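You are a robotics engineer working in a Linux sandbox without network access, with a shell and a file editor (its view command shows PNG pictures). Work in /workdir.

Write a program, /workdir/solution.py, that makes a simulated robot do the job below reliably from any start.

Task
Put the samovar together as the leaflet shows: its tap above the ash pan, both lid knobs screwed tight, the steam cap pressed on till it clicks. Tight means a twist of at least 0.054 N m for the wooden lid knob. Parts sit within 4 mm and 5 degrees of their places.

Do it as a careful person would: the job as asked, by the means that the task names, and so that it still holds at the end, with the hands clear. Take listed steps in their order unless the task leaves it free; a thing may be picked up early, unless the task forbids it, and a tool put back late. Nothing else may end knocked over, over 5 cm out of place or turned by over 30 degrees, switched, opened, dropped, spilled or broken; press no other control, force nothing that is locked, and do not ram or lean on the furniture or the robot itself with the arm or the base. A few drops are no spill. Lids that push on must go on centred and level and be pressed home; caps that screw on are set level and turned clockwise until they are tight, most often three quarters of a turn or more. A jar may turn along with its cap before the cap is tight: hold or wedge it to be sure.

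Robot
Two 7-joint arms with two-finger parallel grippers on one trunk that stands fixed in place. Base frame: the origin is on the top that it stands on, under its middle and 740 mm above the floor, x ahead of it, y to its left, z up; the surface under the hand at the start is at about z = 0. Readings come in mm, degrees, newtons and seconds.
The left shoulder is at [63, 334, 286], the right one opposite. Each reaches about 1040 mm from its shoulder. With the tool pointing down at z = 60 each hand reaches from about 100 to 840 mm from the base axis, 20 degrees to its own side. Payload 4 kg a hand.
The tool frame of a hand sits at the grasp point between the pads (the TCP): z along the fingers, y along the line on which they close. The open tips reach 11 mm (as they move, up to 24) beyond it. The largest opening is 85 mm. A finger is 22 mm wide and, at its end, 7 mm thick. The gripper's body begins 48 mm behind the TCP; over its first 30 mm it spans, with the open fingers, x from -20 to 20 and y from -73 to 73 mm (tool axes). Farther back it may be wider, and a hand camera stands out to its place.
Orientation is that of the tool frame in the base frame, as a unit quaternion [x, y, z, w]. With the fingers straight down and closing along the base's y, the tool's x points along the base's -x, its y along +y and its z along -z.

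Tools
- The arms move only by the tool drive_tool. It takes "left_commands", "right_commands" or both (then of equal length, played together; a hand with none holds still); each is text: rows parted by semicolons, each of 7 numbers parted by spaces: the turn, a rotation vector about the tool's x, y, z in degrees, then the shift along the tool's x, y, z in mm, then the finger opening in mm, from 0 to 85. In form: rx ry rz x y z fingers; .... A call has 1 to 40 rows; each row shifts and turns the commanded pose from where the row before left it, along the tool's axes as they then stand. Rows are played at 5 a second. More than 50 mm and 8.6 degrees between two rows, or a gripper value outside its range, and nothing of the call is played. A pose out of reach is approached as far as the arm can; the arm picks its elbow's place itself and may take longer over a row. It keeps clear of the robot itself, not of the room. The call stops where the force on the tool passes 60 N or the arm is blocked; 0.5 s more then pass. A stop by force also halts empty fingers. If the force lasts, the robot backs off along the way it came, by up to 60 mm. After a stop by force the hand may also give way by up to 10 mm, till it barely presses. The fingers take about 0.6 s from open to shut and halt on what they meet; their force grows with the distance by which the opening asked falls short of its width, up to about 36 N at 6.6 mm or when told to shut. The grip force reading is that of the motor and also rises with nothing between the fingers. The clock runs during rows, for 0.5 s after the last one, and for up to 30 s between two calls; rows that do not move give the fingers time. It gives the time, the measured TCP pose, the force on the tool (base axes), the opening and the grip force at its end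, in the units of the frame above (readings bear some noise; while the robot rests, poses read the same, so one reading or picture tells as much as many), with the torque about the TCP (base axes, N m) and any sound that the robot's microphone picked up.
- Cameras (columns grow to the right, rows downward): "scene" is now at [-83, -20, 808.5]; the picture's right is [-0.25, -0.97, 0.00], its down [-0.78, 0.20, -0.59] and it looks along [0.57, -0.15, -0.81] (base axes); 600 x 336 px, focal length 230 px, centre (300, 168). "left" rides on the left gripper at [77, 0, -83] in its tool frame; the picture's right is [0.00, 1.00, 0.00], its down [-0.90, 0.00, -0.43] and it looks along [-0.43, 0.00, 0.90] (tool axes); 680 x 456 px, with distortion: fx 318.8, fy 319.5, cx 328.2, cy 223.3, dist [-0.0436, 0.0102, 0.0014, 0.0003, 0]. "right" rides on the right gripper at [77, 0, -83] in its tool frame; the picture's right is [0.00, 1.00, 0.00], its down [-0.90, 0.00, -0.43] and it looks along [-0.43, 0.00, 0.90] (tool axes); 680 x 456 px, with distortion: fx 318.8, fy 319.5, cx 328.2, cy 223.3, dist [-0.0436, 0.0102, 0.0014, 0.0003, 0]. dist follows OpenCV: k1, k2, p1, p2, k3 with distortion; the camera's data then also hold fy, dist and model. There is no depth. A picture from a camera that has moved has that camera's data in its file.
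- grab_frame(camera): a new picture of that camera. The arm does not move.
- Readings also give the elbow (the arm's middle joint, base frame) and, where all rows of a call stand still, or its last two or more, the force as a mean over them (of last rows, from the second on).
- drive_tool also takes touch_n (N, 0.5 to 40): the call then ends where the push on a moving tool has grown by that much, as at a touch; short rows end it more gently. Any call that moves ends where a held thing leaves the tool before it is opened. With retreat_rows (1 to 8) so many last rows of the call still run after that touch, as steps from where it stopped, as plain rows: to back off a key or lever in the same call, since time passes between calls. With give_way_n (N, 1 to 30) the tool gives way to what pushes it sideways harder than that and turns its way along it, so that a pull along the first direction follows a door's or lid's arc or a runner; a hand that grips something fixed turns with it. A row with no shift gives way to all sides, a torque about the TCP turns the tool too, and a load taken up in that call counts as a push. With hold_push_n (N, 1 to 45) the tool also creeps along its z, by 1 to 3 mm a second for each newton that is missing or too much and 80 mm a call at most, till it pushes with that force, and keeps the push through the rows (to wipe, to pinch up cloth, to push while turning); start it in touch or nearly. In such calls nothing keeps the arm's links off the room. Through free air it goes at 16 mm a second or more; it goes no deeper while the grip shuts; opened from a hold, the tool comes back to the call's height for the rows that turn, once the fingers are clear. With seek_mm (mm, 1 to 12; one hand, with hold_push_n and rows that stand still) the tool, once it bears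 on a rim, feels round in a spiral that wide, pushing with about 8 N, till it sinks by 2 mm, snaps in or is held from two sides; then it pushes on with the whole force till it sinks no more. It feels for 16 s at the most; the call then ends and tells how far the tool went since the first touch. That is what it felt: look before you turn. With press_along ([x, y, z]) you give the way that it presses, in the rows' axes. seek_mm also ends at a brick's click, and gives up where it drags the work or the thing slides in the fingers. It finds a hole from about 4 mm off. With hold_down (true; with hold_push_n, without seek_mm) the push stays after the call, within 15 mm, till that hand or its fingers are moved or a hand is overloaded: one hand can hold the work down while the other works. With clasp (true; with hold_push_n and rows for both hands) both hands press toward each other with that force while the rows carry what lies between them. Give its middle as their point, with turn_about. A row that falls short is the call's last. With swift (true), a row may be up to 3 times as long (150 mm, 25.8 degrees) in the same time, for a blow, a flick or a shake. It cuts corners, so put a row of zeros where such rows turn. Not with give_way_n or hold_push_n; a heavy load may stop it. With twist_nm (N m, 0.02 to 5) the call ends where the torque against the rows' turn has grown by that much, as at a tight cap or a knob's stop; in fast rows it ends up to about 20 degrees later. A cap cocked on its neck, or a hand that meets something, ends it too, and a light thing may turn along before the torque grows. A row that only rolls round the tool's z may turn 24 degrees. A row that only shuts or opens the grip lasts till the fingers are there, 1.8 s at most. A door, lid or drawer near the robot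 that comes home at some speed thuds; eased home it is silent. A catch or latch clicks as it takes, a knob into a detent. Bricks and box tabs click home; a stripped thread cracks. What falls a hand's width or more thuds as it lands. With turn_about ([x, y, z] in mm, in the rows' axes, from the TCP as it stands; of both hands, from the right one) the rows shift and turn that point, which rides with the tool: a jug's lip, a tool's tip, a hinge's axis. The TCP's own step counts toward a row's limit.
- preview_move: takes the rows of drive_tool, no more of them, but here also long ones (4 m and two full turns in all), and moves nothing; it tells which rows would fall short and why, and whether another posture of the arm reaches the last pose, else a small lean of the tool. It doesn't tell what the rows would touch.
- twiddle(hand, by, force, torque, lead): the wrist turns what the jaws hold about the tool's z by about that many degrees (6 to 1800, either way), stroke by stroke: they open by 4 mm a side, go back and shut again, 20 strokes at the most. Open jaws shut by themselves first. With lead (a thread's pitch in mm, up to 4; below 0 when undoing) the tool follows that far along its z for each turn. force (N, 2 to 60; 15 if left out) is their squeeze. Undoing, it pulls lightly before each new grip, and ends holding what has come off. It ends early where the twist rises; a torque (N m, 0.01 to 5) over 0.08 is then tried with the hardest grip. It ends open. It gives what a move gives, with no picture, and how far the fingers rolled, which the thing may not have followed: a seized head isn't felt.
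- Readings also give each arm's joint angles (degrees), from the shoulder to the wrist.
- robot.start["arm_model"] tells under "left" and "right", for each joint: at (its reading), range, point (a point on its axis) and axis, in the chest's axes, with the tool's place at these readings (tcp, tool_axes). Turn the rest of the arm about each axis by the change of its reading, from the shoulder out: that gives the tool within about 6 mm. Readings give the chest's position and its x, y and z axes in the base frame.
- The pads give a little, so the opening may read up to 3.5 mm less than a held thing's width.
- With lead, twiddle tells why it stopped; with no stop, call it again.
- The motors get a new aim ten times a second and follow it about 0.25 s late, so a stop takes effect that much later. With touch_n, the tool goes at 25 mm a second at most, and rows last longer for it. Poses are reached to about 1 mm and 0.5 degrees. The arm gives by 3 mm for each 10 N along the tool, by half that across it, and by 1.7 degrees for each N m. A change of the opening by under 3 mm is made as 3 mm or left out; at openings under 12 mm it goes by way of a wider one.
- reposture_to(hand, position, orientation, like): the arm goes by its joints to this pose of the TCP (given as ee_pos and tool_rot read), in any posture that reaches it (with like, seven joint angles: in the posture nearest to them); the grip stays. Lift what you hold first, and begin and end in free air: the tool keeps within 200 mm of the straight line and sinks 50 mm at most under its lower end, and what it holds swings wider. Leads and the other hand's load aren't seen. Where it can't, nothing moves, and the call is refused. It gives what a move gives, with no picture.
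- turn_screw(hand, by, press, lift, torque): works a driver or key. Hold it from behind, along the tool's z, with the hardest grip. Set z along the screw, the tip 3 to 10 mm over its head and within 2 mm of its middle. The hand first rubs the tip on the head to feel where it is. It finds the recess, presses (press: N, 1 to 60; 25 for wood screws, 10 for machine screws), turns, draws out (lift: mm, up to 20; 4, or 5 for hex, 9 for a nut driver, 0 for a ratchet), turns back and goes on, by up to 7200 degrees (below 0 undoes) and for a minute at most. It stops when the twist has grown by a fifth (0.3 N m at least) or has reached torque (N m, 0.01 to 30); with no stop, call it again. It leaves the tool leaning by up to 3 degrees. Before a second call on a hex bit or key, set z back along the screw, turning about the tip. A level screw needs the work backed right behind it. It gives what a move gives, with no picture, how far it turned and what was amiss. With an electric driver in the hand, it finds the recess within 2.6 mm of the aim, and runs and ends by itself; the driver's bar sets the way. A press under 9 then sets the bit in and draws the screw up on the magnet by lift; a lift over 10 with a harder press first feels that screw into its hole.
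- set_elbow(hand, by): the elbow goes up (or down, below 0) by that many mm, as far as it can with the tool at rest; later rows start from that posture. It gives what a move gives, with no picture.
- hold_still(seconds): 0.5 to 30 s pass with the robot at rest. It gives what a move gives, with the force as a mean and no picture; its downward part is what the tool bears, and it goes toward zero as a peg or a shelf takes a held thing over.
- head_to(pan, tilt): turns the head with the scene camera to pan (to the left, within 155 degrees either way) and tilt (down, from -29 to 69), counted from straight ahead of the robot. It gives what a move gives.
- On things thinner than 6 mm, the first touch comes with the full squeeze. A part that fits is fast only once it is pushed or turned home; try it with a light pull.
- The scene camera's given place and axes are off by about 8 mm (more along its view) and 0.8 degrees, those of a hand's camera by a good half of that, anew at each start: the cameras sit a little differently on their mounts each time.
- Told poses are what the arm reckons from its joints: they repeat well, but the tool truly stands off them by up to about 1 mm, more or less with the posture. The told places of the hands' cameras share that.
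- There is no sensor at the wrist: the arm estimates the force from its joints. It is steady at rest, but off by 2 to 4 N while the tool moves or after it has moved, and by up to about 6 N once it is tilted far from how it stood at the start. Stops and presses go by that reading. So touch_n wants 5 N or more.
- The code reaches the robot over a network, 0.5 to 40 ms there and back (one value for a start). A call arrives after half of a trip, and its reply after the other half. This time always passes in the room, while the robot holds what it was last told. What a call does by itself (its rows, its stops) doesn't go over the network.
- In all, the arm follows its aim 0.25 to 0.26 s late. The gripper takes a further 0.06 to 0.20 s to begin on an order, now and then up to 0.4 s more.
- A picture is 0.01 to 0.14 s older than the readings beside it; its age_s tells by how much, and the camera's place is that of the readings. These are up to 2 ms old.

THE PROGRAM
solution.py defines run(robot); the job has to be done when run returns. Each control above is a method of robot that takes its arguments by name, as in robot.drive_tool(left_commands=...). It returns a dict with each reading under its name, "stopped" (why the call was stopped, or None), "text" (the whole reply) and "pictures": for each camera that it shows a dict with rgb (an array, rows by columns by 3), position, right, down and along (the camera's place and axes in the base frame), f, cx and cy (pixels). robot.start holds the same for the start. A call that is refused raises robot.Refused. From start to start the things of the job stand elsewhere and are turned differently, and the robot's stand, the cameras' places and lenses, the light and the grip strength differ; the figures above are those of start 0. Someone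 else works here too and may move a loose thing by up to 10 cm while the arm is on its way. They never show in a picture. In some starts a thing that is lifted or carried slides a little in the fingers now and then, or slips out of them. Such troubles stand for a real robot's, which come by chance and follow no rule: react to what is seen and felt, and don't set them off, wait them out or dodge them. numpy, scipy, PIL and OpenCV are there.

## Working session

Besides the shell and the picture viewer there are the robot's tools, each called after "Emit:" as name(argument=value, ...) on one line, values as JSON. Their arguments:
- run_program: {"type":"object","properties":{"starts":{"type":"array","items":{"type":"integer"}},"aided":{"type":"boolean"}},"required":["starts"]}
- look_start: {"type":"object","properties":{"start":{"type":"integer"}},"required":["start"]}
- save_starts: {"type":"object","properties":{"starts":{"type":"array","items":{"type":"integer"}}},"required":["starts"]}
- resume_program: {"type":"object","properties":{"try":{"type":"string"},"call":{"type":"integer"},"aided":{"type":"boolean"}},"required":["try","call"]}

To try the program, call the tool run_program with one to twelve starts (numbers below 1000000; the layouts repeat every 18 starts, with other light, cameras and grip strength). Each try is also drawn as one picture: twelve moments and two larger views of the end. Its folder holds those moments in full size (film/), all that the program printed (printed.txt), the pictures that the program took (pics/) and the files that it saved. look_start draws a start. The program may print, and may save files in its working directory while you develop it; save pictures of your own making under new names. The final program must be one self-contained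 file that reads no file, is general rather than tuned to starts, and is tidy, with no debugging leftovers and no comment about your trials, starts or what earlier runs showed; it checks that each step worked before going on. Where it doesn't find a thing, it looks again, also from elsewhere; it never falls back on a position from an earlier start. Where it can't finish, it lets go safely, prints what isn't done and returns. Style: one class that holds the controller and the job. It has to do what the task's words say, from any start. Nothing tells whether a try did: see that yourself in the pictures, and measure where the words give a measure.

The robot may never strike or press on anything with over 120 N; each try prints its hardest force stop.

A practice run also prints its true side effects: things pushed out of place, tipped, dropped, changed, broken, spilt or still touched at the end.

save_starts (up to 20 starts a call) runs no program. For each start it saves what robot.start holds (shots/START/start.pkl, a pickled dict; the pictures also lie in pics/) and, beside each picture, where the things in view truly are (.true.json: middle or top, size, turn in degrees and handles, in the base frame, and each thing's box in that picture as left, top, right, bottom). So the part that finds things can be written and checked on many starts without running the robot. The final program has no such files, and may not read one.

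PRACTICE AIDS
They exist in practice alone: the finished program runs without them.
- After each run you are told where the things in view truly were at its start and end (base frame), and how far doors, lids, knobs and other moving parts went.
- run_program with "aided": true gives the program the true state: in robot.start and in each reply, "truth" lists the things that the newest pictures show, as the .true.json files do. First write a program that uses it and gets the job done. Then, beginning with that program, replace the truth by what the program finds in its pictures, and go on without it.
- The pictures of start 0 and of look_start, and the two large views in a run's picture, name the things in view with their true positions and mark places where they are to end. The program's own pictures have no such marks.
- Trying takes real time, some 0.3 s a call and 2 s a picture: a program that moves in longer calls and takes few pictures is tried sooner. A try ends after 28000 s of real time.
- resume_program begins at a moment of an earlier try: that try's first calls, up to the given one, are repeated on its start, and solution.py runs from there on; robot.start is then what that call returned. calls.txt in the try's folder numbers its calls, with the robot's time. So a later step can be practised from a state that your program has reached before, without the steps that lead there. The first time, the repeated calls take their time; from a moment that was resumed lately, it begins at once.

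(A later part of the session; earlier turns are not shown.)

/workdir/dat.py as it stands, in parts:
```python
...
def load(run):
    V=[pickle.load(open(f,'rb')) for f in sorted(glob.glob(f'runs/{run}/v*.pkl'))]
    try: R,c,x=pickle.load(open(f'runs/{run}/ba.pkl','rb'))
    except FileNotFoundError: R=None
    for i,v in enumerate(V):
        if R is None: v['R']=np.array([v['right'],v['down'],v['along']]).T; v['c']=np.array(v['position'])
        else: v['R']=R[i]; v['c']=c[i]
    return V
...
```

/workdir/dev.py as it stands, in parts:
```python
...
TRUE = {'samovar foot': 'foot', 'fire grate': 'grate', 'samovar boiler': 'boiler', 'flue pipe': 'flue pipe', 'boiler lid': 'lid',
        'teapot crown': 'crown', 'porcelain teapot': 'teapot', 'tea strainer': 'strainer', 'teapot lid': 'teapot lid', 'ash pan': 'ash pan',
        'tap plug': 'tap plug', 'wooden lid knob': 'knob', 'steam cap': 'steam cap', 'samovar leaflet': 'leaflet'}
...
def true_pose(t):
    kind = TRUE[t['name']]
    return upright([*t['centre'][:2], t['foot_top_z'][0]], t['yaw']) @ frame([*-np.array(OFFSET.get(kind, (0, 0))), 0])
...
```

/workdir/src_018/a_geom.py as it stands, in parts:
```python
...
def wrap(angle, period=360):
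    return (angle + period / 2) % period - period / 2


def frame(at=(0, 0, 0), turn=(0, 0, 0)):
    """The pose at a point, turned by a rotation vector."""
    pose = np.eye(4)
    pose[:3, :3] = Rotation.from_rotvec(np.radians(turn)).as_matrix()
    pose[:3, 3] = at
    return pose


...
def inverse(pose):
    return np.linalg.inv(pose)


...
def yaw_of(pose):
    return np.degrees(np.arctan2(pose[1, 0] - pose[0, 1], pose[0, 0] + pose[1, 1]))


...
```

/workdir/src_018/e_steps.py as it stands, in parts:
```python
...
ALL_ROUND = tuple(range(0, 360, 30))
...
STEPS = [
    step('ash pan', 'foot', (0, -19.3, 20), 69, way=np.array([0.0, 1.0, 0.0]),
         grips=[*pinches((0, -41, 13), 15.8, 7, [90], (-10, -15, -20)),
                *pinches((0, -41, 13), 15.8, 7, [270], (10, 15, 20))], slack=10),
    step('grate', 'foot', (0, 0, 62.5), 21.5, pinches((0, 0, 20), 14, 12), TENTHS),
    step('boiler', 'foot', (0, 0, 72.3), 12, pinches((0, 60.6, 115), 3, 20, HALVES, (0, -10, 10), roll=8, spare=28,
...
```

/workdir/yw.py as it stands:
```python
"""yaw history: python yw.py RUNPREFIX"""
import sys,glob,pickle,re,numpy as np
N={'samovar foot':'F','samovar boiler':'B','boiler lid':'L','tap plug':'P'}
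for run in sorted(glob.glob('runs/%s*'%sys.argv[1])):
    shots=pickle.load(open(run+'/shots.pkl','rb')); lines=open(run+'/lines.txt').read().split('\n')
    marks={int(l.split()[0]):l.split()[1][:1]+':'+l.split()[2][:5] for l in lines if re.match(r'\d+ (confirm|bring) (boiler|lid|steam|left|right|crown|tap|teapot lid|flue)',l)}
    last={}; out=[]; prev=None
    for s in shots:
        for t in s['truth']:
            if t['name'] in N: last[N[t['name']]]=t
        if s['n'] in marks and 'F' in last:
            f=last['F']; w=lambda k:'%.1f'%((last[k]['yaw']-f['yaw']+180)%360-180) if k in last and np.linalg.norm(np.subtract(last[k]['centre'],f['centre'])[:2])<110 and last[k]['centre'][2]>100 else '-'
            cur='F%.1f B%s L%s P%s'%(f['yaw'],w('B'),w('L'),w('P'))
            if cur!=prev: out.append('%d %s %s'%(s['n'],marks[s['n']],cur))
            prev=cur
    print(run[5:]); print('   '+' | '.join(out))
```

```bash
cd /workdir; cat off.py; cat t11.py; cat fake.py
```

```text
"""offline helpers: from off import *"""
import glob,json,pickle,time,re
for f in sorted(glob.glob('src/*.py')): exec(open(f).read())
STATE=''; exec(open('dev.py').read().split('class Spy')[0])
import dat
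np.set_printoptions(precision=2,suppress=True,linewidth=200)
def mount_of(c): return frame(c[:3],c[3:])
def load_run(run,only=None):
    shots=pickle.load(open(f'runs/{run}/shots.pkl','rb'))
    files=sorted([f for f in glob.glob(f'runs/{run}/pics/*.png') if not f.split('/')[-1].startswith('000_') and 'scene' not in f],key=lambda f:int(f.split('/')[-1].split('_')[0]))[-len(shots):]
    V={}
    for s,f in zip(shots,files):
        if only is not None and s['n'] not in only: continue
        p=json.load(open(f[:-4]+'.json')); p['position']=carry(s['tool'],CAMERA); p['rgb']=cv2.imread(f)[...,::-1]
        v=make_view(p,mount_of(s['mount'])); v.hand=s['hand']; v.tool=s['tool']; v.screens=[(hand_body(round(s['w'])),s['tool'])]; v.s=s; v.n=s['n']; V[s['n']]=v
    return V
def truths(*lists):
    out={}
    for l in lists:
        for t in l or []:
            k=TRUE.get(t['name'])
            if k=='knob': k='knob%d'%min([i for i in range(9) if 'knob%d'%i not in out or np.linalg.norm(out['knob%d'%i][:2,3]-t['centre'][:2])<5])
            if k: out[k]=true_pose(t)
    return out
def kind_of(k): return 'knob' if 'knob' in k else k
def overlay(v,items,focus=None,W=None,margin=12):
    """items: (body,pose) list; focus: index of the item to zoom on"""
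    P=[]
    for i,(b,T) in enumerate(items):
        idx,w=shown_edges(v,b,T,[x for j,x in enumerate(items) if j!=i]); P.append((project(v,carry(T,b.rows[idx,:3])),w))
    lo,hi,k=np.zeros(2),v.size-1.,1
    if focus is not None and len(P[focus][0]): lo=P[focus][0].min(0)-margin; hi=P[focus][0].max(0)+margin
    if W: k=W/(hi-lo).max()
    im=cv2.warpAffine(v.rgb[...,::-1].copy(),np.array([[-k,0,hi[0]*k],[0,-k,hi[1]*k]]),tuple(((hi-lo)*k).astype(int).tolist()),flags=cv2.INTER_CUBIC)
    for px,w in P:
        for p,ww in zip((hi-px)*k,w): cv2.circle(im,tuple(np.round(p*8).astype(int).tolist()),7,(255,0,255) if ww==1 else (255,255,0),-1,cv2.LINE_AA,3)
    cv2.putText(im,str(getattr(v,'n','')),(2,12),0,.45,(0,0,255)); return im
def show(ims,name='a',W=1400): cv2.imwrite(f'pics/{name}.png',dat.tile(ims,W))
STARTS=(0,2,5,6,8,10,11,16,21,23,35,41)
def survey_of(st):
    V=[];ts=[]
    for f in sorted(glob.glob(f'runs/008_start{st}/v*.pkl')):
        p=pickle.load(open(f,'rb')); ts+=p['truth']
        if 'p' in p:
            T=frame(p['p'],Rotation.from_quat(p['q']).as_rotvec(degrees=True)); p['position']=carry(T,CAMERA)
        v=make_view(p); v.hand=p['hand']; v.n=len(V)
        if 'p' in p: v.tool=T; v.screens=[(hand_body(85),T)]
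        V.append(v)
    return V,truths(ts)
from off import *
import sys,resource
rss=lambda:resource.getrusage(0).ru_maxrss//1024
print('base',rss())
class R:
    def __init__(s,st): s.start=pickle.load(open(f'shots/0/start.pkl','rb'))
run=sys.argv[1]; sh=pickle.load(open(f'runs/{run}/shots.pkl','rb')); T=truths(*[s['truth'] for s in sh[:int(sys.argv[2])]]); d=SamovarAssembler(R(0)); print('bodies',rss())
V=list(load_run(run,[s['n'] for s in sh[:int(sys.argv[2])]]).values()); print('views',rss())
for v in V: v.pose=v.told; v.free=free_pixels(v)
def rep():
    out={}
    for n,p in d.parts.items():
        if p.pose is None: out[n]=None; continue
        k=min([k for k in T if kind_of(k)==p.kind],key=lambda k:distance(T[k],p.pose)); e=distance(T[k],p.pose)
        y=wrap(yaw_of(inverse(T[k])@p.pose),{"grate":36,"foot":90,"tap plug":180}.get(n,360)) if n in ("grate","foot","tap plug","boiler","lid","teapot","ash pan") else 0
        if e>1.8 or abs(y)>2: out[n]=round(float(e),1),round(float(y))
    print(out,{h:m.change.round(1).tolist() for h,m in d.mounts.items()},rss(),'%.0f'%(time.time()-t))
t=time.time()
for h in HANDS: d.calibrate(h,V[:16])
for i in range(2):
    for p in d.parts.values(): p.pose=None
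    d.search(list(d.parts.values()),[v for v in V if d.mounts[v.hand].known]); rep()
    for h in HANDS: d.calibrate(h,V)
print(len(leaflet_face(V)),rss())
"""a kinematic stand-in with oracle vision, to catch plain bugs: python fake.py START [loud] [trouble...]"""
import sys,pickle,json,glob,os,numpy as np,time
exec(open('solution.py').read())
st=sys.argv[1]; S=pickle.load(open(f'shots/{st}/start.pkl','rb')); truth=[]
for f in glob.glob(f'shots/{st}/pics/*.true.json'):
    for t in json.load(open(f))['things']:
        if not any(t['name']==u['name'] and t['centre']==u['centre'] for u in truth): truth.append(t)
TROUBLE=sys.argv[3:]
W=[Record(kind=TRUE[t['name']],pose=true_pose(t),t=t) for t in truth if t['name'] in TRUE]
LEAF=[w for w in W if w.kind=='leaflet']; W=[w for w in W if w.kind!='leaflet']
assert len(W)==14,[w.kind for w in W]
def nearest(body,pose):
    k=[k for k in SHAPES if body_of(k) is body][0]; k='lid' if k=='lid marks' else k
    return min([w for w in W if w.kind==k],key=lambda w:distance(w.pose,pose))
def like(w,pose):
    p=w.pose; per={'grate':36,'foot':90,'tap plug':180,'lid':360,'ash pan':360,'boiler':360,'teapot':360}.get(w.kind,1e-3)
    d=yaw_of(inverse(p)@pose); return turned_by(p,d-wrap(d,per))
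def fit(tracks,views,others=(),scales=(),mount=None):
    for t in tracks:
        w=nearest(t.body,t.pose); ok=distance(w.pose,t.pose)<14 and len(views)
        t.score=.7 if ok else .1; t.seen=100
        if ok: t.pose=like(w,t.pose)
    return tracks[0]
likeliest=lambda views,body,pose,*a,**k:pose
facing=lambda views,kind,pose:pose
def recess_contrast(view,foot): return .5*(abs(yaw_of(inverse(nearest(body_of('foot'),foot).pose)@foot))<10)
def leaflet_face(views):
    if not LEAF: return np.zeros((0,3))
    t=LEAF[0].t; P=upright([*t['centre'][:2],0],t['yaw'])
    return carry(P,[(x,-96+z*.5,z) for x in range(-210,211,10) for z in range(0,270,10)])
def free_pixels(v): return None
def make_view(p,m=None): return Record(pose=frame(p['position']),told=frame(p['position']),screens=[])
def search(s,parts,views):
    for p in parts: p.lost=True
    for p in parts:
        c=[w for w in W if w.kind==p.kind and not any(q.pose is not None and not q.lost and q.kind==p.kind and distance(q.pose,w.pose)<9 for q in s.parts.values())
           and sum(np.linalg.norm((v.pose-w.pose)[:2,3])<250 for v in views)>1]
        if c: p.pose=turned_by(c[0].pose,90*(p.kind=='foot')); p.lost=False
def calibrate(s,h,views): s.mounts[h].known=any(v.hand==h for v in views)
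def examine(s,part):
    hand=s.nearest_hand(middle_of(part)); spot=middle_of(part); side=np.degrees(np.arctan2(*(SHOULDER[hand][:2]-spot)[::-1])); s.make_way_for(hand); v=s.look_from(hand,part,(side-65,side+65),-15)
    if len(v)<2: print('   examine views',len(v),spot)
    part.pose=nearest(part.body,part.pose).pose
    if 30<tilt_of(part.pose)<170 and part.kind!='tap plug': part.pose=min((turned_by(part.pose,a) for a in range(360)),key=lambda P:P[2,0])
    return Record(pose=part.pose,score=.7,seen=100)
SamovarAssembler.examine=examine
LAST=[0]; _take=SamovarAssembler.take
def take(s,plan):
    LAST[0]=plan.grip
    if tilt_of(s.parts[plan.step.name].pose)>30: print('    salvage',plan.hand,'cost %.0f gc %.0f'%(plan.cost,plan.grip.cost))
    _take(s,plan)
SamovarAssembler.take=take
RNG=np.random.default_rng(int(os.environ.get('SEED',0)))
SamovarAssembler.search=search; SamovarAssembler.calibrate=calibrate
class Fake:
    class Refused(Exception): pass
    def __init__(s): s.start=dict(S,truth=truth*('truth' in TROUBLE),stopped=None,text=''); s.s=dict(s.start); s.held=None; s.turned=0; s.cost={}; s.nheld=0
    def put(s,h,T,q,dt,what):
        s.s=dict(s.s,stopped=None,text=''); s.s[h+'_ee_pos']=T[:3,3].tolist(); s.s[h+'_tool_rot']=Rotation.from_matrix(T[:3,:3]).as_quat().tolist(); s.s['time_s']+=dt
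        s.cost[what]=s.cost.get(what,0)+dt
        if q is None:
            q,m=joint_angles(h,T); assert m>0,('reach',T)
        s.s[h+'_joint angles']=list(q)
        if s.held and s.held[0]==h:
            s.held[1].pose=T@s.held[2]; s.nheld+=1
            if 'drop:'+s.held[1].kind.replace(' ','_') in TROUBLE and s.nheld==2:
                TROUBLE.remove('drop:'+s.held[1].kind.replace(' ','_')); w=s.held[1]; w.pose=upright((*(w.pose[:2,3]+5),8),yaw_of(w.pose)+10); s.held=None; s.s[h+'_width']=0
            if s.held: s.fall(h)
        return s.s
    def fall(s,h):
        w=s.held[1]; key='fall:'+w.kind.replace(' ','_')
        if key in TROUBLE and s.nheld==int(os.environ.get('NH',1)):
            TROUBLE.remove(key); r=FALLEN[w.kind][RNG.integers(len(FALLEN[w.kind]))]; tree=cKDTree(np.vstack([carry(o.pose,body_of(o.kind).skin)[:,:2] for o in W if o is not w]))
            while True:
                xy=w.pose[:2,3]+RNG.uniform(-70,70,2); P=upright((*xy,8*RNG.integers(2)),RNG.uniform(0,360))@resting(w.kind,r)
                if tree.query(carry(P,body_of(w.kind).skin)[:,:2])[0].min()>2 and xy[0]<715: break
            w.pose=P; s.held=None; s.s[h+'_width']=0; print('FELL',w.kind,r.tilt,xy.round(),'top to %.0f'%np.degrees(np.arctan2(P[1,2],P[0,2])),'gap %.0f'%tree.query(carry(P,body_of(w.kind).skin)[:,:2])[0].min(),'t%.0f'%s.s['time_s'])
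    def T(s,h): return frame(s.s[h+'_ee_pos'],Rotation.from_quat(s.s[h+'_tool_rot']).as_rotvec(degrees=True))
    def drive_tool(s,**k):
        h='left' if 'left_commands' in k else 'right'; T=T0=s.T(h); rows=[[float(x) for x in r.split()] for r in k[h+'_commands'].split(';')]
        assert len(rows)<=40; stop=None; dt=.5; text=''
        for v in rows:
            assert np.linalg.norm(v[3:6])<=50 and np.linalg.norm(v[:3])<=8.6 and 0<=v[6]<=85,v
            T2=T@frame(v[3:6],v[:3]); dt+=max(.2,np.linalg.norm(v[3:6])/25*('touch_n' in k))
            if s.held and s.held[0]==h and 'touch_n' in k:
                w=s.held[1]; P=T2@s.held[2]; step=[x for x in STEPS if x.kind==w.kind][0]
                z=8 if np.linalg.norm((P-W0.pose)[:2,3])>110 else SEAT[step.name]+step.proud
                low=carry(P,body_of(w.kind).rows[:,:3])[:,2].min() if z==8 else P[2,3]
                if low<z and step.way[2]: T=raised(T2,z-low); stop="row's line"; break
            if not s.held and k.get('touch_n',0)>=16: text='heard: snap'; w=[w for w in W if w.kind=='steam cap'][0]; w.pose[2,3]=SEAT['steam cap']; stop="row's line"; break
            T=T2
        q=s.s[h+'_joint angles']; roll=np.abs(T[:3,2:]-T0[:3,2:]).max()<.01
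        s.put(h,T,[*q[:6],q[6]+SENSE[h][6]*sum(r[2] for r in rows)] if roll else None,dt,'roll' if roll and len(rows)>1 else 'drive'); o=rows[-1][6]
        assert abs(s.s[h+'_joint angles'][6])<=175
        if o==0 and not s.held and s.s[h+'_width']>0:
            c=[(np.linalg.norm(carry(w.pose,g.pose[:3,3])-T[:3,3]),i,g.width) for i,w in enumerate(W) for x in STEPS if x.kind==w.kind for g in (x.grips if tilt_of(w.pose)<30 else salvage(x,rest_at(w.kind,w.pose),0).grips)]
            if min(c)[0]<(8 if tilt_of(W[min(c)[1]].pose)<30 else 35): w=W[min(c)[1]]; s.held=(h,w,inverse(T)@w.pose,min(c)[2] if tilt_of(w.pose)<30 else LAST[0].width); s.nheld=0
        if o>0 and s.held and s.held[0]==h: s.held=None
        s.s[h+'_width']=s.held[3] if s.held and s.held[0]==h else o; s.s['stopped']=stop; s.s['text']=text; return s.s
    def reposture_to(s,hand,position,orientation,like):
        for t in list(TROUBLE):
            if t.startswith('move:') and s.s['time_s']>float(t.split(':')[2]):
                TROUBLE.remove(t); w=[w for w in W if w.kind==t.split(':')[1].replace('_',' ')][0]; w.pose=moved(w.pose,(-50,40,0),(0,0,20))
        return s.put(hand,frame(position,Rotation.from_quat(orientation).as_rotvec(degrees=True)),like,1+np.abs(np.subtract(like,s.s[hand+'_joint angles'])).max()/20,'reposture')
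    def twiddle(s,hand,by,**k):
        T=turned_by(s.T(hand),by); s.put(hand,T,None,7,'twiddle'); s.turned+=1
        w=min([w for w in W if w.kind=='knob'],key=lambda w:distance(w.pose,T)); w.pose[2,3]=max(w.pose[2,3]-.27,SEAT['left knob'])
        if w.pose[2,3]==SEAT['left knob']: s.s['stopped']='tight'
        return s.s
    def grab_frame(s,camera): return dict(pictures={camera:{}},text='',truth=[])
W0=[w for w in W if w.kind=='foot'][0]; SEAT={'foot':0}
for x in STEPS: SEAT[x.name]=SEAT[x.base]+x.seat[2]
os.makedirs('/tmp/fake',exist_ok=True); os.chdir('/tmp/fake'); t=time.time()
Dev.say=lambda s,*a: print(s.robot.n,*a) if sys.argv[2:3]==['loud'] or a[0] in ('SETBACK','end') and sys.argv[2:3]!=['quiet'] else 0
F=Fake(); run(F); print(st,'sim %.0f'%F.s['time_s'],{k:round(v) for k,v in F.cost.items()},'cpu %.0f'%(time.time()-t))
```

```bash
cd /workdir; cat > fin.py <<'EOF'
"""final offsets: python fin.py RUNPREFIX   (each part vs its base / vs the foot; last truth seen)"""
from off import *
import sys
for run in sorted(glob.glob('runs/%s*'%sys.argv[1])):
    try: shots=pickle.load(open(run+'/shots.pkl','rb'))
    except Exception: print(run[5:],'no shots'); continue
    last={}; knobs=[]
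    for s in shots:
        for t in s['truth']:
            k=TRUE.get(t['name'])
            if k and k!='knob': last[k]=t
    if 'foot' not in last: continue
    P={k:true_pose(t) for k,t in last.items()}; nominal={'foot':P['foot']}; out=[]
    for st in STEPS:
        nominal[st.name]=nominal[st.base]@frame(st.seat)
        if st.name not in P: continue
        a=inverse(P[st.base]@frame(st.seat))@P[st.name]; b=inverse(nominal[st.name])@P[st.name]
        round_base=st.base in ('flue pipe','crown','strainer')
        y='' if st.alike is ALL_ROUND or st.name=='grate' else ' y%.0f'%wrap(yaw_of(b),360/len(st.alike))
        out.append('%s %.1f/%.1f%s%s'%(st.name.split()[-1][:4] if st.name!='teapot lid' else 'tlid',np.linalg.norm(a[:3,3]),np.linalg.norm(b[:3,3]),y,' T%d'%last[st.name]['tilt'] if last[st.name]['tilt']>1 else ''))
    print(run[9:],'|'.join(out))
EOF
python fin.py 018; python fin.py 016
```

```text
start132 pan 1.8/1.8 y0|grat 1.5/1.5|boil 1.7/1.7 y-1|plug 0.9/3.3 y-1|pipe 0.8/1.0|lid 313.6/312.8 y-133|cap 0.7/373.9|crow 296.5/296.3 T67|teap 195.0/427.9 y82|stra 131.3/461.9|tlid 249.2/477.9
start133 pan 1.5/1.5 y0|grat 1.1/1.1|boil 220.2/220.2 y-75 T70|plug 241.7/354.5 y23|pipe 272.8/387.0|lid 327.0/279.2 y25|cap 256.4/374.7|crow 591.4/298.3|teap 191.3/443.1 y115|stra 131.4/473.8|tlid 249.2/492.7
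start134 pan 0.1/0.1 y0|grat 0.5/0.5|boil 1.6/1.6 y-2|plug 1.2/3.4 y-34|pipe 0.9/2.2|lid 0.8/2.3 y-6|cap 0.6/4.6|crow 1.0/1.4|teap 1.3/1.2 y0|stra 2.0/3.0|tlid 1.2/2.2
start135 pan 0.8/0.8 y0|grat 0.5/0.5|boil 1.5/1.5 y-1|plug 1.1/1.8 y-1|pipe 0.6/2.0|lid 0.5/2.0 y-2|cap 0.5/1.9|crow 0.2/2.0|teap 1.3/2.3 y0|stra 0.4/2.2|tlid 0.7/2.4
start136 pan 0.3/0.3 y0|grat 0.5/0.5|boil 1.7/1.7 y-2|plug 1.0/4.1 y-1|pipe 0.7/1.0|lid 0.7/1.0 y-4|cap 0.5/3.2|crow 0.2/1.0|teap 0.4/1.2 y0|stra 1.1/2.0|tlid 1.2/2.4
start137 pan 1.0/1.0 y0|grat 1.1/1.1|boil 1.6/1.6 y-3|plug 0.4/4.7 y-3|pipe 0.9/1.4|lid 0.8/1.4 y-6|cap 0.9/4.9|crow 1.0/1.0|teap 1.7/2.5 y-1|stra 1.3/3.6|tlid 0.7/3.7
start138 pan 2.0/2.0 y0|grat 1.5/1.5|boil 2.0/2.0 y-12|plug 376.4/396.9 y6|pipe 401.5/402.7|lid 271.7/271.6 y3|cap 256.4/376.0|crow 594.2/289.2|teap 191.3/432.9 y93|stra 131.4/462.8|tlid 249.2/485.2
start139 pan 1.3/1.3 y0|grat 1.5/1.5|boil 1.6/1.6 y-4|plug 0.4/6.1 y-4|pipe 0.7/1.4|lid 0.6/2.3 y-9|cap 0.7/7.9|crow 1.0/2.2|teap 1.0/1.7 y0|stra 1.0/2.2|tlid 0.7/2.4
start140 pan 0.9/0.9 y0|grat 0.5/0.5|boil 1.4/1.4 y-2|plug 0.7/4.1 y-2|pipe 0.8/1.4|lid 0.8/1.4 y-5|cap 0.5/4.7|crow 0.2/1.4|teap 1.1/2.4 y0|stra 2.2/4.5|tlid 0.7/4.6
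start141 pan 0.7/0.7 y0|grat 1.1/1.1|boil 1.9/1.9 y1|plug 391.2/391.0 y-7 T17|pipe 381.4/382.8|lid 300.4/300.2 y-3|cap 256.4/397.4|crow 604.6/307.9|teap 191.3/461.1 y87|stra 131.4/484.6|tlid 249.2/513.7
start142 pan 1.7/1.7 y1|grat 1.1/1.1|boil 1.5/1.5 y-2|plug 1.1/3.3 y-2|pipe 0.6/1.0|lid 0.5/1.0 y-5|cap 0.6/4.2|crow 0.2/1.0|teap 0.4/1.3 y0|stra 1.0/2.0|tlid 1.6/3.3
start149 pan 3.3/3.3 y0|grat 326.5/326.5|boil 314.8/314.8 y-30|plug 146.2/500.6 y-30|pipe 141.4/455.0|lid 456.6/257.6 y-24|cap 256.4/351.1|crow 608.1/263.9|teap 192.1/406.8 y66|stra 130.9/430.9|tlid 249.3/469.8
start120 pan 1.2/1.2 y0|grat 1.1/1.1|boil 1.9/1.9 y-180|plug 213.5/101.0 y-1|pipe 415.8/417.6|lid 264.2/263.1 y10|cap 256.4/359.2|crow 594.2/279.2|teap 191.3/421.3 y100|stra 131.4/450.7|tlid 249.2/476.7
start121 pan 2.0/2.0 y0|grat 1.1/1.1|boil 1.4/1.4 y179|plug 215.3/101.0 y1|pipe 387.2/386.7|lid 281.2/281.6 y-7|cap 257.3/412.8|crow 606.1/311.4|teap 190.6/451.3 y83|stra 130.7/488.4|tlid 248.5/493.7
start122 pan 2.0/2.0 y0|grat 1.1/1.1|boil 1.3/1.3 y-3|plug 0.5/5.9 y-3|pipe 0.5/1.0|lid 0.3/1.0 y-1|cap 0.7/1.5|crow 299.7/299.5|teap 191.3/449.6 y97|stra 131.4/475.0|tlid 249.2/502.6
start123 pan 0.8/0.8 y0|grat 1.1/1.1|boil 1.8/1.8 y-180|plug 214.5/101.0 y0|pipe 381.9/381.9|lid 298.0/297.4 y-1|cap 256.4/397.7|crow 603.7/308.0|teap 191.3/459.6 y89|stra 131.4/484.8|tlid 249.2/510.9
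start124 pan 135.2/135.2 y6|grat 307.3/307.3|boil 284.6/284.6 y-17|plug 146.4/455.0 y-17|pipe 142.1/425.7|lid 474.9/279.7 y-20|cap 257.1/369.4|crow 607.7/281.0|teap 191.1/431.4 y70|stra 131.0/451.7|tlid 248.8/492.7
start125 pan 1.0/1.0 y0|grat 1.1/1.1|boil 1.9/1.9 y-3|plug 0.8/4.9 y-4|pipe 1.4/2.0|lid 0.5/1.4 y-3|cap 1.1/2.0|crow 1.4/1.4|teap 431.8/432.5 y120 T8|stra 135.3/459.4|tlid 249.1/496.4
start126 pan 1.0/1.0 y0|grat 1.1/1.1|boil 1.2/1.2 y-3|plug 0.5/5.1 y-4|pipe 1.0/1.0|lid 0.3/1.4 y-4|cap 1.1/2.7|crow 0.2/1.0|teap 0.4/1.0 y0|stra 0.9/0.2|tlid 1.2/1.3
start127 pan 36.1/36.1 y0|grat 284.0/284.0|boil 256.2/256.2 y18|plug 146.8/373.5 y18|pipe 142.2/397.2|lid 466.1/289.2 y16|cap 255.8/375.2|crow 605.2/298.4|teap 190.7/448.8 y106|stra 131.6/473.5|tlid 249.4/502.6
start128 pan 0.9/0.9 y0|grat 0.5/0.5|boil 2.4/2.4 y1|plug 0.8/2.2 y1|pipe 1.5/1.0|lid 0.9/2.0 y-4|cap 0.6/3.8|crow 1.4/2.2|teap 1.2/2.1 y1|stra 2.4/4.2|tlid 1.2/3.7
start129 pan 1.9/1.9 y0|grat 1.1/1.1|boil 1.1/1.1 y-2|plug 0.9/2.9 y-2|pipe 0.7/1.4|lid 1.2/2.3 y-3|cap 0.6/4.2|crow 269.3/270.1|teap 191.3/413.8 y86|stra 131.4/439.0|tlid 249.2/474.7
start130 pan 0.8/0.8 y0|grat 1.1/1.1|boil 254.1/254.1 y-17|plug 146.0/425.4 y-17|pipe 142.1/395.6|lid 469.1/289.8 y-13|cap 257.3/401.9|crow 612.3/304.7|teap 191.2/453.1 y77|stra 132.1/481.2|tlid 249.9/503.1
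start131 pan 1.0/1.0 y0|grat 1.1/1.1|boil 269.7/269.7 y-10|plug 146.2/430.8 y-10|pipe 141.4/410.5|lid 455.3/267.3 y-4|cap 257.3/386.3|crow 608.1/292.1|teap 190.8/431.6 y86|stra 131.5/465.9|tlid 249.3/480.5
```

```bash
cd /workdir; grep -n "def screw_tight" -A22 src_016/f_job.py; grep -n "STROKE" src_016/*.py | head; python yw.py 016 | cut -c1-300 | grep -A1 -E "122|125|126|128|129"; grep -h "twiddle" runs/016_start126/lines.txt runs/016_start125/lines.txt
```

```text
538:    def screw_tight(self, hand, step):
539-        """Turn the knob between the fingers clockwise, a stroke at a time, until it resists twice running."""
540-        middle, lid, stops = self.aim[hand], self.parts[step.base], 0
541-        for count in range(32):
542-            if self.glide(hand, turned_by(raised(middle, -0.2 * min(count, 16)), -STROKE / 2)):
543-                raise Setback('the fingers met something')
544-            self.state = self.robot.twiddle(hand=hand, by=STROKE, force=15, torque=KNOB_TORQUE, lead=1.0)
545-            self.aim[hand] = self.tool(hand)
546-            stops = stops + 1 if self.state['stopped'] else 0
547-            if stops == 2:
548-                break
549-        else:
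550-            raise Setback('it does not get tight')
551-        opening, stud = self.opening[hand], self.goal_of(step)
552-        lid.pose = upright(lid.pose[:3, 3], yaw_of(self.foot.pose))
553-        self.glide(hand, moved(middle, (self.goal_of(step) - stud)[:3, 3] - 3 * UP))
554-        self.jaws(hand, 0)
555-        self.jaws(hand, opening)
556-
557-    def press_home(self, hand, part):
558-        """Press the cap with the shut finger tips, ever harder, until it snaps on."""
559-        tips = part.pose[:3, 3] + UP * (np.ptp(part.body.rows[:, 2]) + finger_reach(0))
560-        pose = pointing_down(tips, heading_of(self.aim[hand]))
src_016/f_job.py:19:STROKE, KNOB_TORQUE = 90, 0.1
src_016/f_job.py:542:            if self.glide(hand, turned_by(raised(middle, -0.2 * min(count, 16)), -STROKE / 2)):
src_016/f_job.py:544:            self.state = self.robot.twiddle(hand=hand, by=STROKE, force=15, torque=KNOB_TORQUE, lead=1.0)
016_start122
   112 c:boile F83.0 B0.0 L- P- | 127 b:boile F83.0 B0.0 L- P1.0 | 136 c:tap F83.0 B0.0 L- P0.0 | 174 b:boile F83.0 B0.0 L1.0 P0.0 | 182 c:lid F83.0 B0.0 L1.0 P1.0 | 231 c:steam F83.0 B0.0 L0.0 P1.0 | 312 c:left F83.0 B0.0 L1.0 P0.0 | 382 c:right F83.0 B-2.0 L0.0 P-2.0 | 404 c:right F83.0 B-2.0 L-1.
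--
016_start125
   122 c:boile F57.0 B1.0 L- P- | 137 b:boile F57.0 B1.0 L- P0.0 | 183 b:boile F57.0 B1.0 L1.0 P0.0 | 225 c:steam F57.0 B1.0 L2.0 P0.0 | 306 c:left F57.0 B0.0 L-1.0 P-2.0 | 396 c:right F57.0 B-3.0 L-3.0 P-4.0
016_start126
   133 c:boile F58.0 B1.0 L- P- | 148 b:boile F58.0 B1.0 L- P0.0 | 194 b:boile F58.0 B1.0 L1.0 P0.0 | 202 c:lid F58.0 B0.0 L1.0 P-1.0 | 334 c:left F58.0 B-3.0 L-1.0 P-4.0 | 401 c:right F58.0 B-3.0 L-4.0 P-4.0
--
016_start128
   158 c:boile F99.0 B0.0 L- P- | 173 b:boile F99.0 B0.0 L- P0.0 | 266 b:boile F99.0 B0.0 L1.0 P0.0 | 354 b:lid F99.0 B0.0 L0.0 P0.0 | 395 c:steam F99.0 B0.0 L1.0 P0.0 | 457 c:left F99.0 B0.0 L-2.0 P0.0 | 518 c:right F99.0 B1.0 L-4.0 P1.0
016_start129
   112 c:boile F94.0 B0.0 L- P- | 127 b:boile F94.0 B0.0 L- P0.0 | 175 b:boile F94.0 B0.0 L1.0 P0.0 | 183 c:lid F94.0 B1.0 L1.0 P0.0 | 217 c:steam F94.0 B1.0 L0.0 P0.0 | 290 c:left F94.0 B-1.0 L-2.0 P-1.0 | 312 c:left F94.0 B-1.0 L-4.0 P-1.0 | 334 c:left F94.0 B-1.0 L-4.0 P-2.0 | 356 c:left F94.0 B-
326 EVENT twiddle [] the twist at the wrist rose to the torque asked for ['rolled: 63.0']
328 EVENT twiddle [] the twist at the wrist rose to the torque asked for ['rolled: 2.0']
393 EVENT twiddle [] the twist at the wrist rose to the torque asked for ['rolled: 2.0']
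395 EVENT twiddle [] the twist at the wrist rose to the torque asked for ['rolled: 2.0']
561 end t1060 wall {'drive_tool': 2380, 'reposture_to': 525, 'grab_frame': 197, 'twiddle': 2228} cpu 62 MB 340
298 EVENT twiddle [] the twist at the wrist rose to the torque asked for ['rolled: 11.0']
300 EVENT twiddle [] the twist at the wrist rose to the torque asked for ['rolled: 2.0']
388 EVENT twiddle [] the twist at the wrist rose to the torque asked for ['rolled: 63.0']
390 EVENT twiddle [] the twist at the wrist rose to the torque asked for ['rolled: 2.0']
671 end t1132 wall {'drive_tool': 3002, 'reposture_to': 434, 'grab_frame': 252, 'twiddle': 2217} cpu 57 MB 328
```

```bash
cd /workdir; grep -n "^27[3-8] " -A14 runs/018_start135/log.txt | grep -v -E "left_|elbow|chest|head|joint" | cut -c1-420 | head -70
```

```text
4355:273 twiddle {'hand': 'right', 'by': 90, 'force': 15, 'torque': 0.1, 'lead': 1.0} -> time_s: 526.1
4365-right_ee_pos: [445.7, -221.7, 234.0]
4366-right_tool_rot: [0.98, 0.198, 0.001, 0.001]
4367-right_ft_force: [1.6, 0.7, 1.1]
4368-right_mean force: [1.6, 0.61, 0.98]
4369-right_wrist_torque: [0.12, 0.19, -0.17]
--
4379:274 drive_tool {'right_commands': '0.009 0.005 -8.173 0.033 -0.011 -0.100 28.800;0.009 0.005 -8.173 0.034 -0.006 -0.100 28.800;0.009 0.005 -8.173 0.035 -0.001 -0.100 28.800;0.009 0.005 -8.173 0.035 0.004 -0.100 28.800;0.009 0.005 -8.173 0.034 0.009 -0.100 28.800;0.009 0.005  -> time_s: 529.1
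4388-right_ee_pos: [445.8, -222.0, 235.5]
4389-right_tool_rot: [0.554, 0.833, 0.001, -0.001]
4390-right_ft_force: [0.1, -0.3, 0.4]
4391-right_wrist_torque: [0.21, 0.05, -0.39]
4392-right_width: 28.9
4393-right_grip_force: 0.0
--
4400:275 twiddle {'hand': 'right', 'by': 90, 'force': 15, 'torque': 0.1, 'lead': 1.0} -> time_s: 544.1
4410-right_ee_pos: [445.5, -221.2, 235.7]
4411-right_tool_rot: [0.993, 0.12, 0.002, -0.001]
4412-right_ft_force: [0.5, 0.9, 1.1]
4413-right_mean force: [0.45, 0.9, 1.08]
4414-right_wrist_torque: [0.18, 0.06, -0.28]
--
4425:276 drive_tool {'right_commands': '0.006 -0.019 -8.247 0.034 0.030 0.067 28.800;0.006 -0.019 -8.247 0.029 0.034 0.067 28.800;0.006 -0.019 -8.247 0.024 0.038 0.067 28.800;0.006 -0.019 -8.247 0.019 0.041 0.067 28.800;0.006 -0.019 -8.247 0.012 0.043 0.067 28.800;0.006 -0.019 -8 -> time_s: 547.3
4434-right_ee_pos: [445.4, -221.4, 234.8]
4435-right_tool_rot: [0.552, 0.834, 0.001, -0.003]
4436-right_ft_force: [0.0, 1.3, 1.7]
4437-right_wrist_torque: [0.07, 0.09, -0.33]
4438-right_width: 28.5
4439-right_grip_force: 0.0
--
4446:277 twiddle {'hand': 'right', 'by': 90, 'force': 15, 'torque': 0.1, 'lead': 1.0} -> time_s: 558.6
4456-right_ee_pos: [445.2, -221.3, 235.5]
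4457-right_tool_rot: [0.607, 0.794, 0.003, -0.004]
4458-right_ft_force: [0.8, 1.2, 0.6]
4459-right_mean force: [0.98, 1.0, 0.69]
4460-right_wrist_torque: [-0.04, 0.08, -0.2]
--
4471:278 drive_tool {'right_commands': '-0.053 -0.111 7.492 -0.070 0.144 0.079 28.800;-0.053 -0.111 7.492 -0.051 0.152 0.080 28.800;-0.053 -0.111 7.492 -0.030 0.157 0.080 28.800;-0.053 -0.111 7.492 -0.010 0.159 0.080 28.800;-0.053 -0.111 7.492 0.011 0.159 0.080 28.800;0.000 0.000 -> time_s: 560.4
4480-right_ee_pos: [445.7, -220.8, 235.0]
4481-right_tool_rot: [0.83, 0.558, 0.0, 0.0]
4482-right_ft_force: [0.3, 1.3, 0.2]
4483-right_wrist_torque: [0.04, 0.01, -0.28]
4484-right_width: 28.5
4485-right_grip_force: 0.1
```

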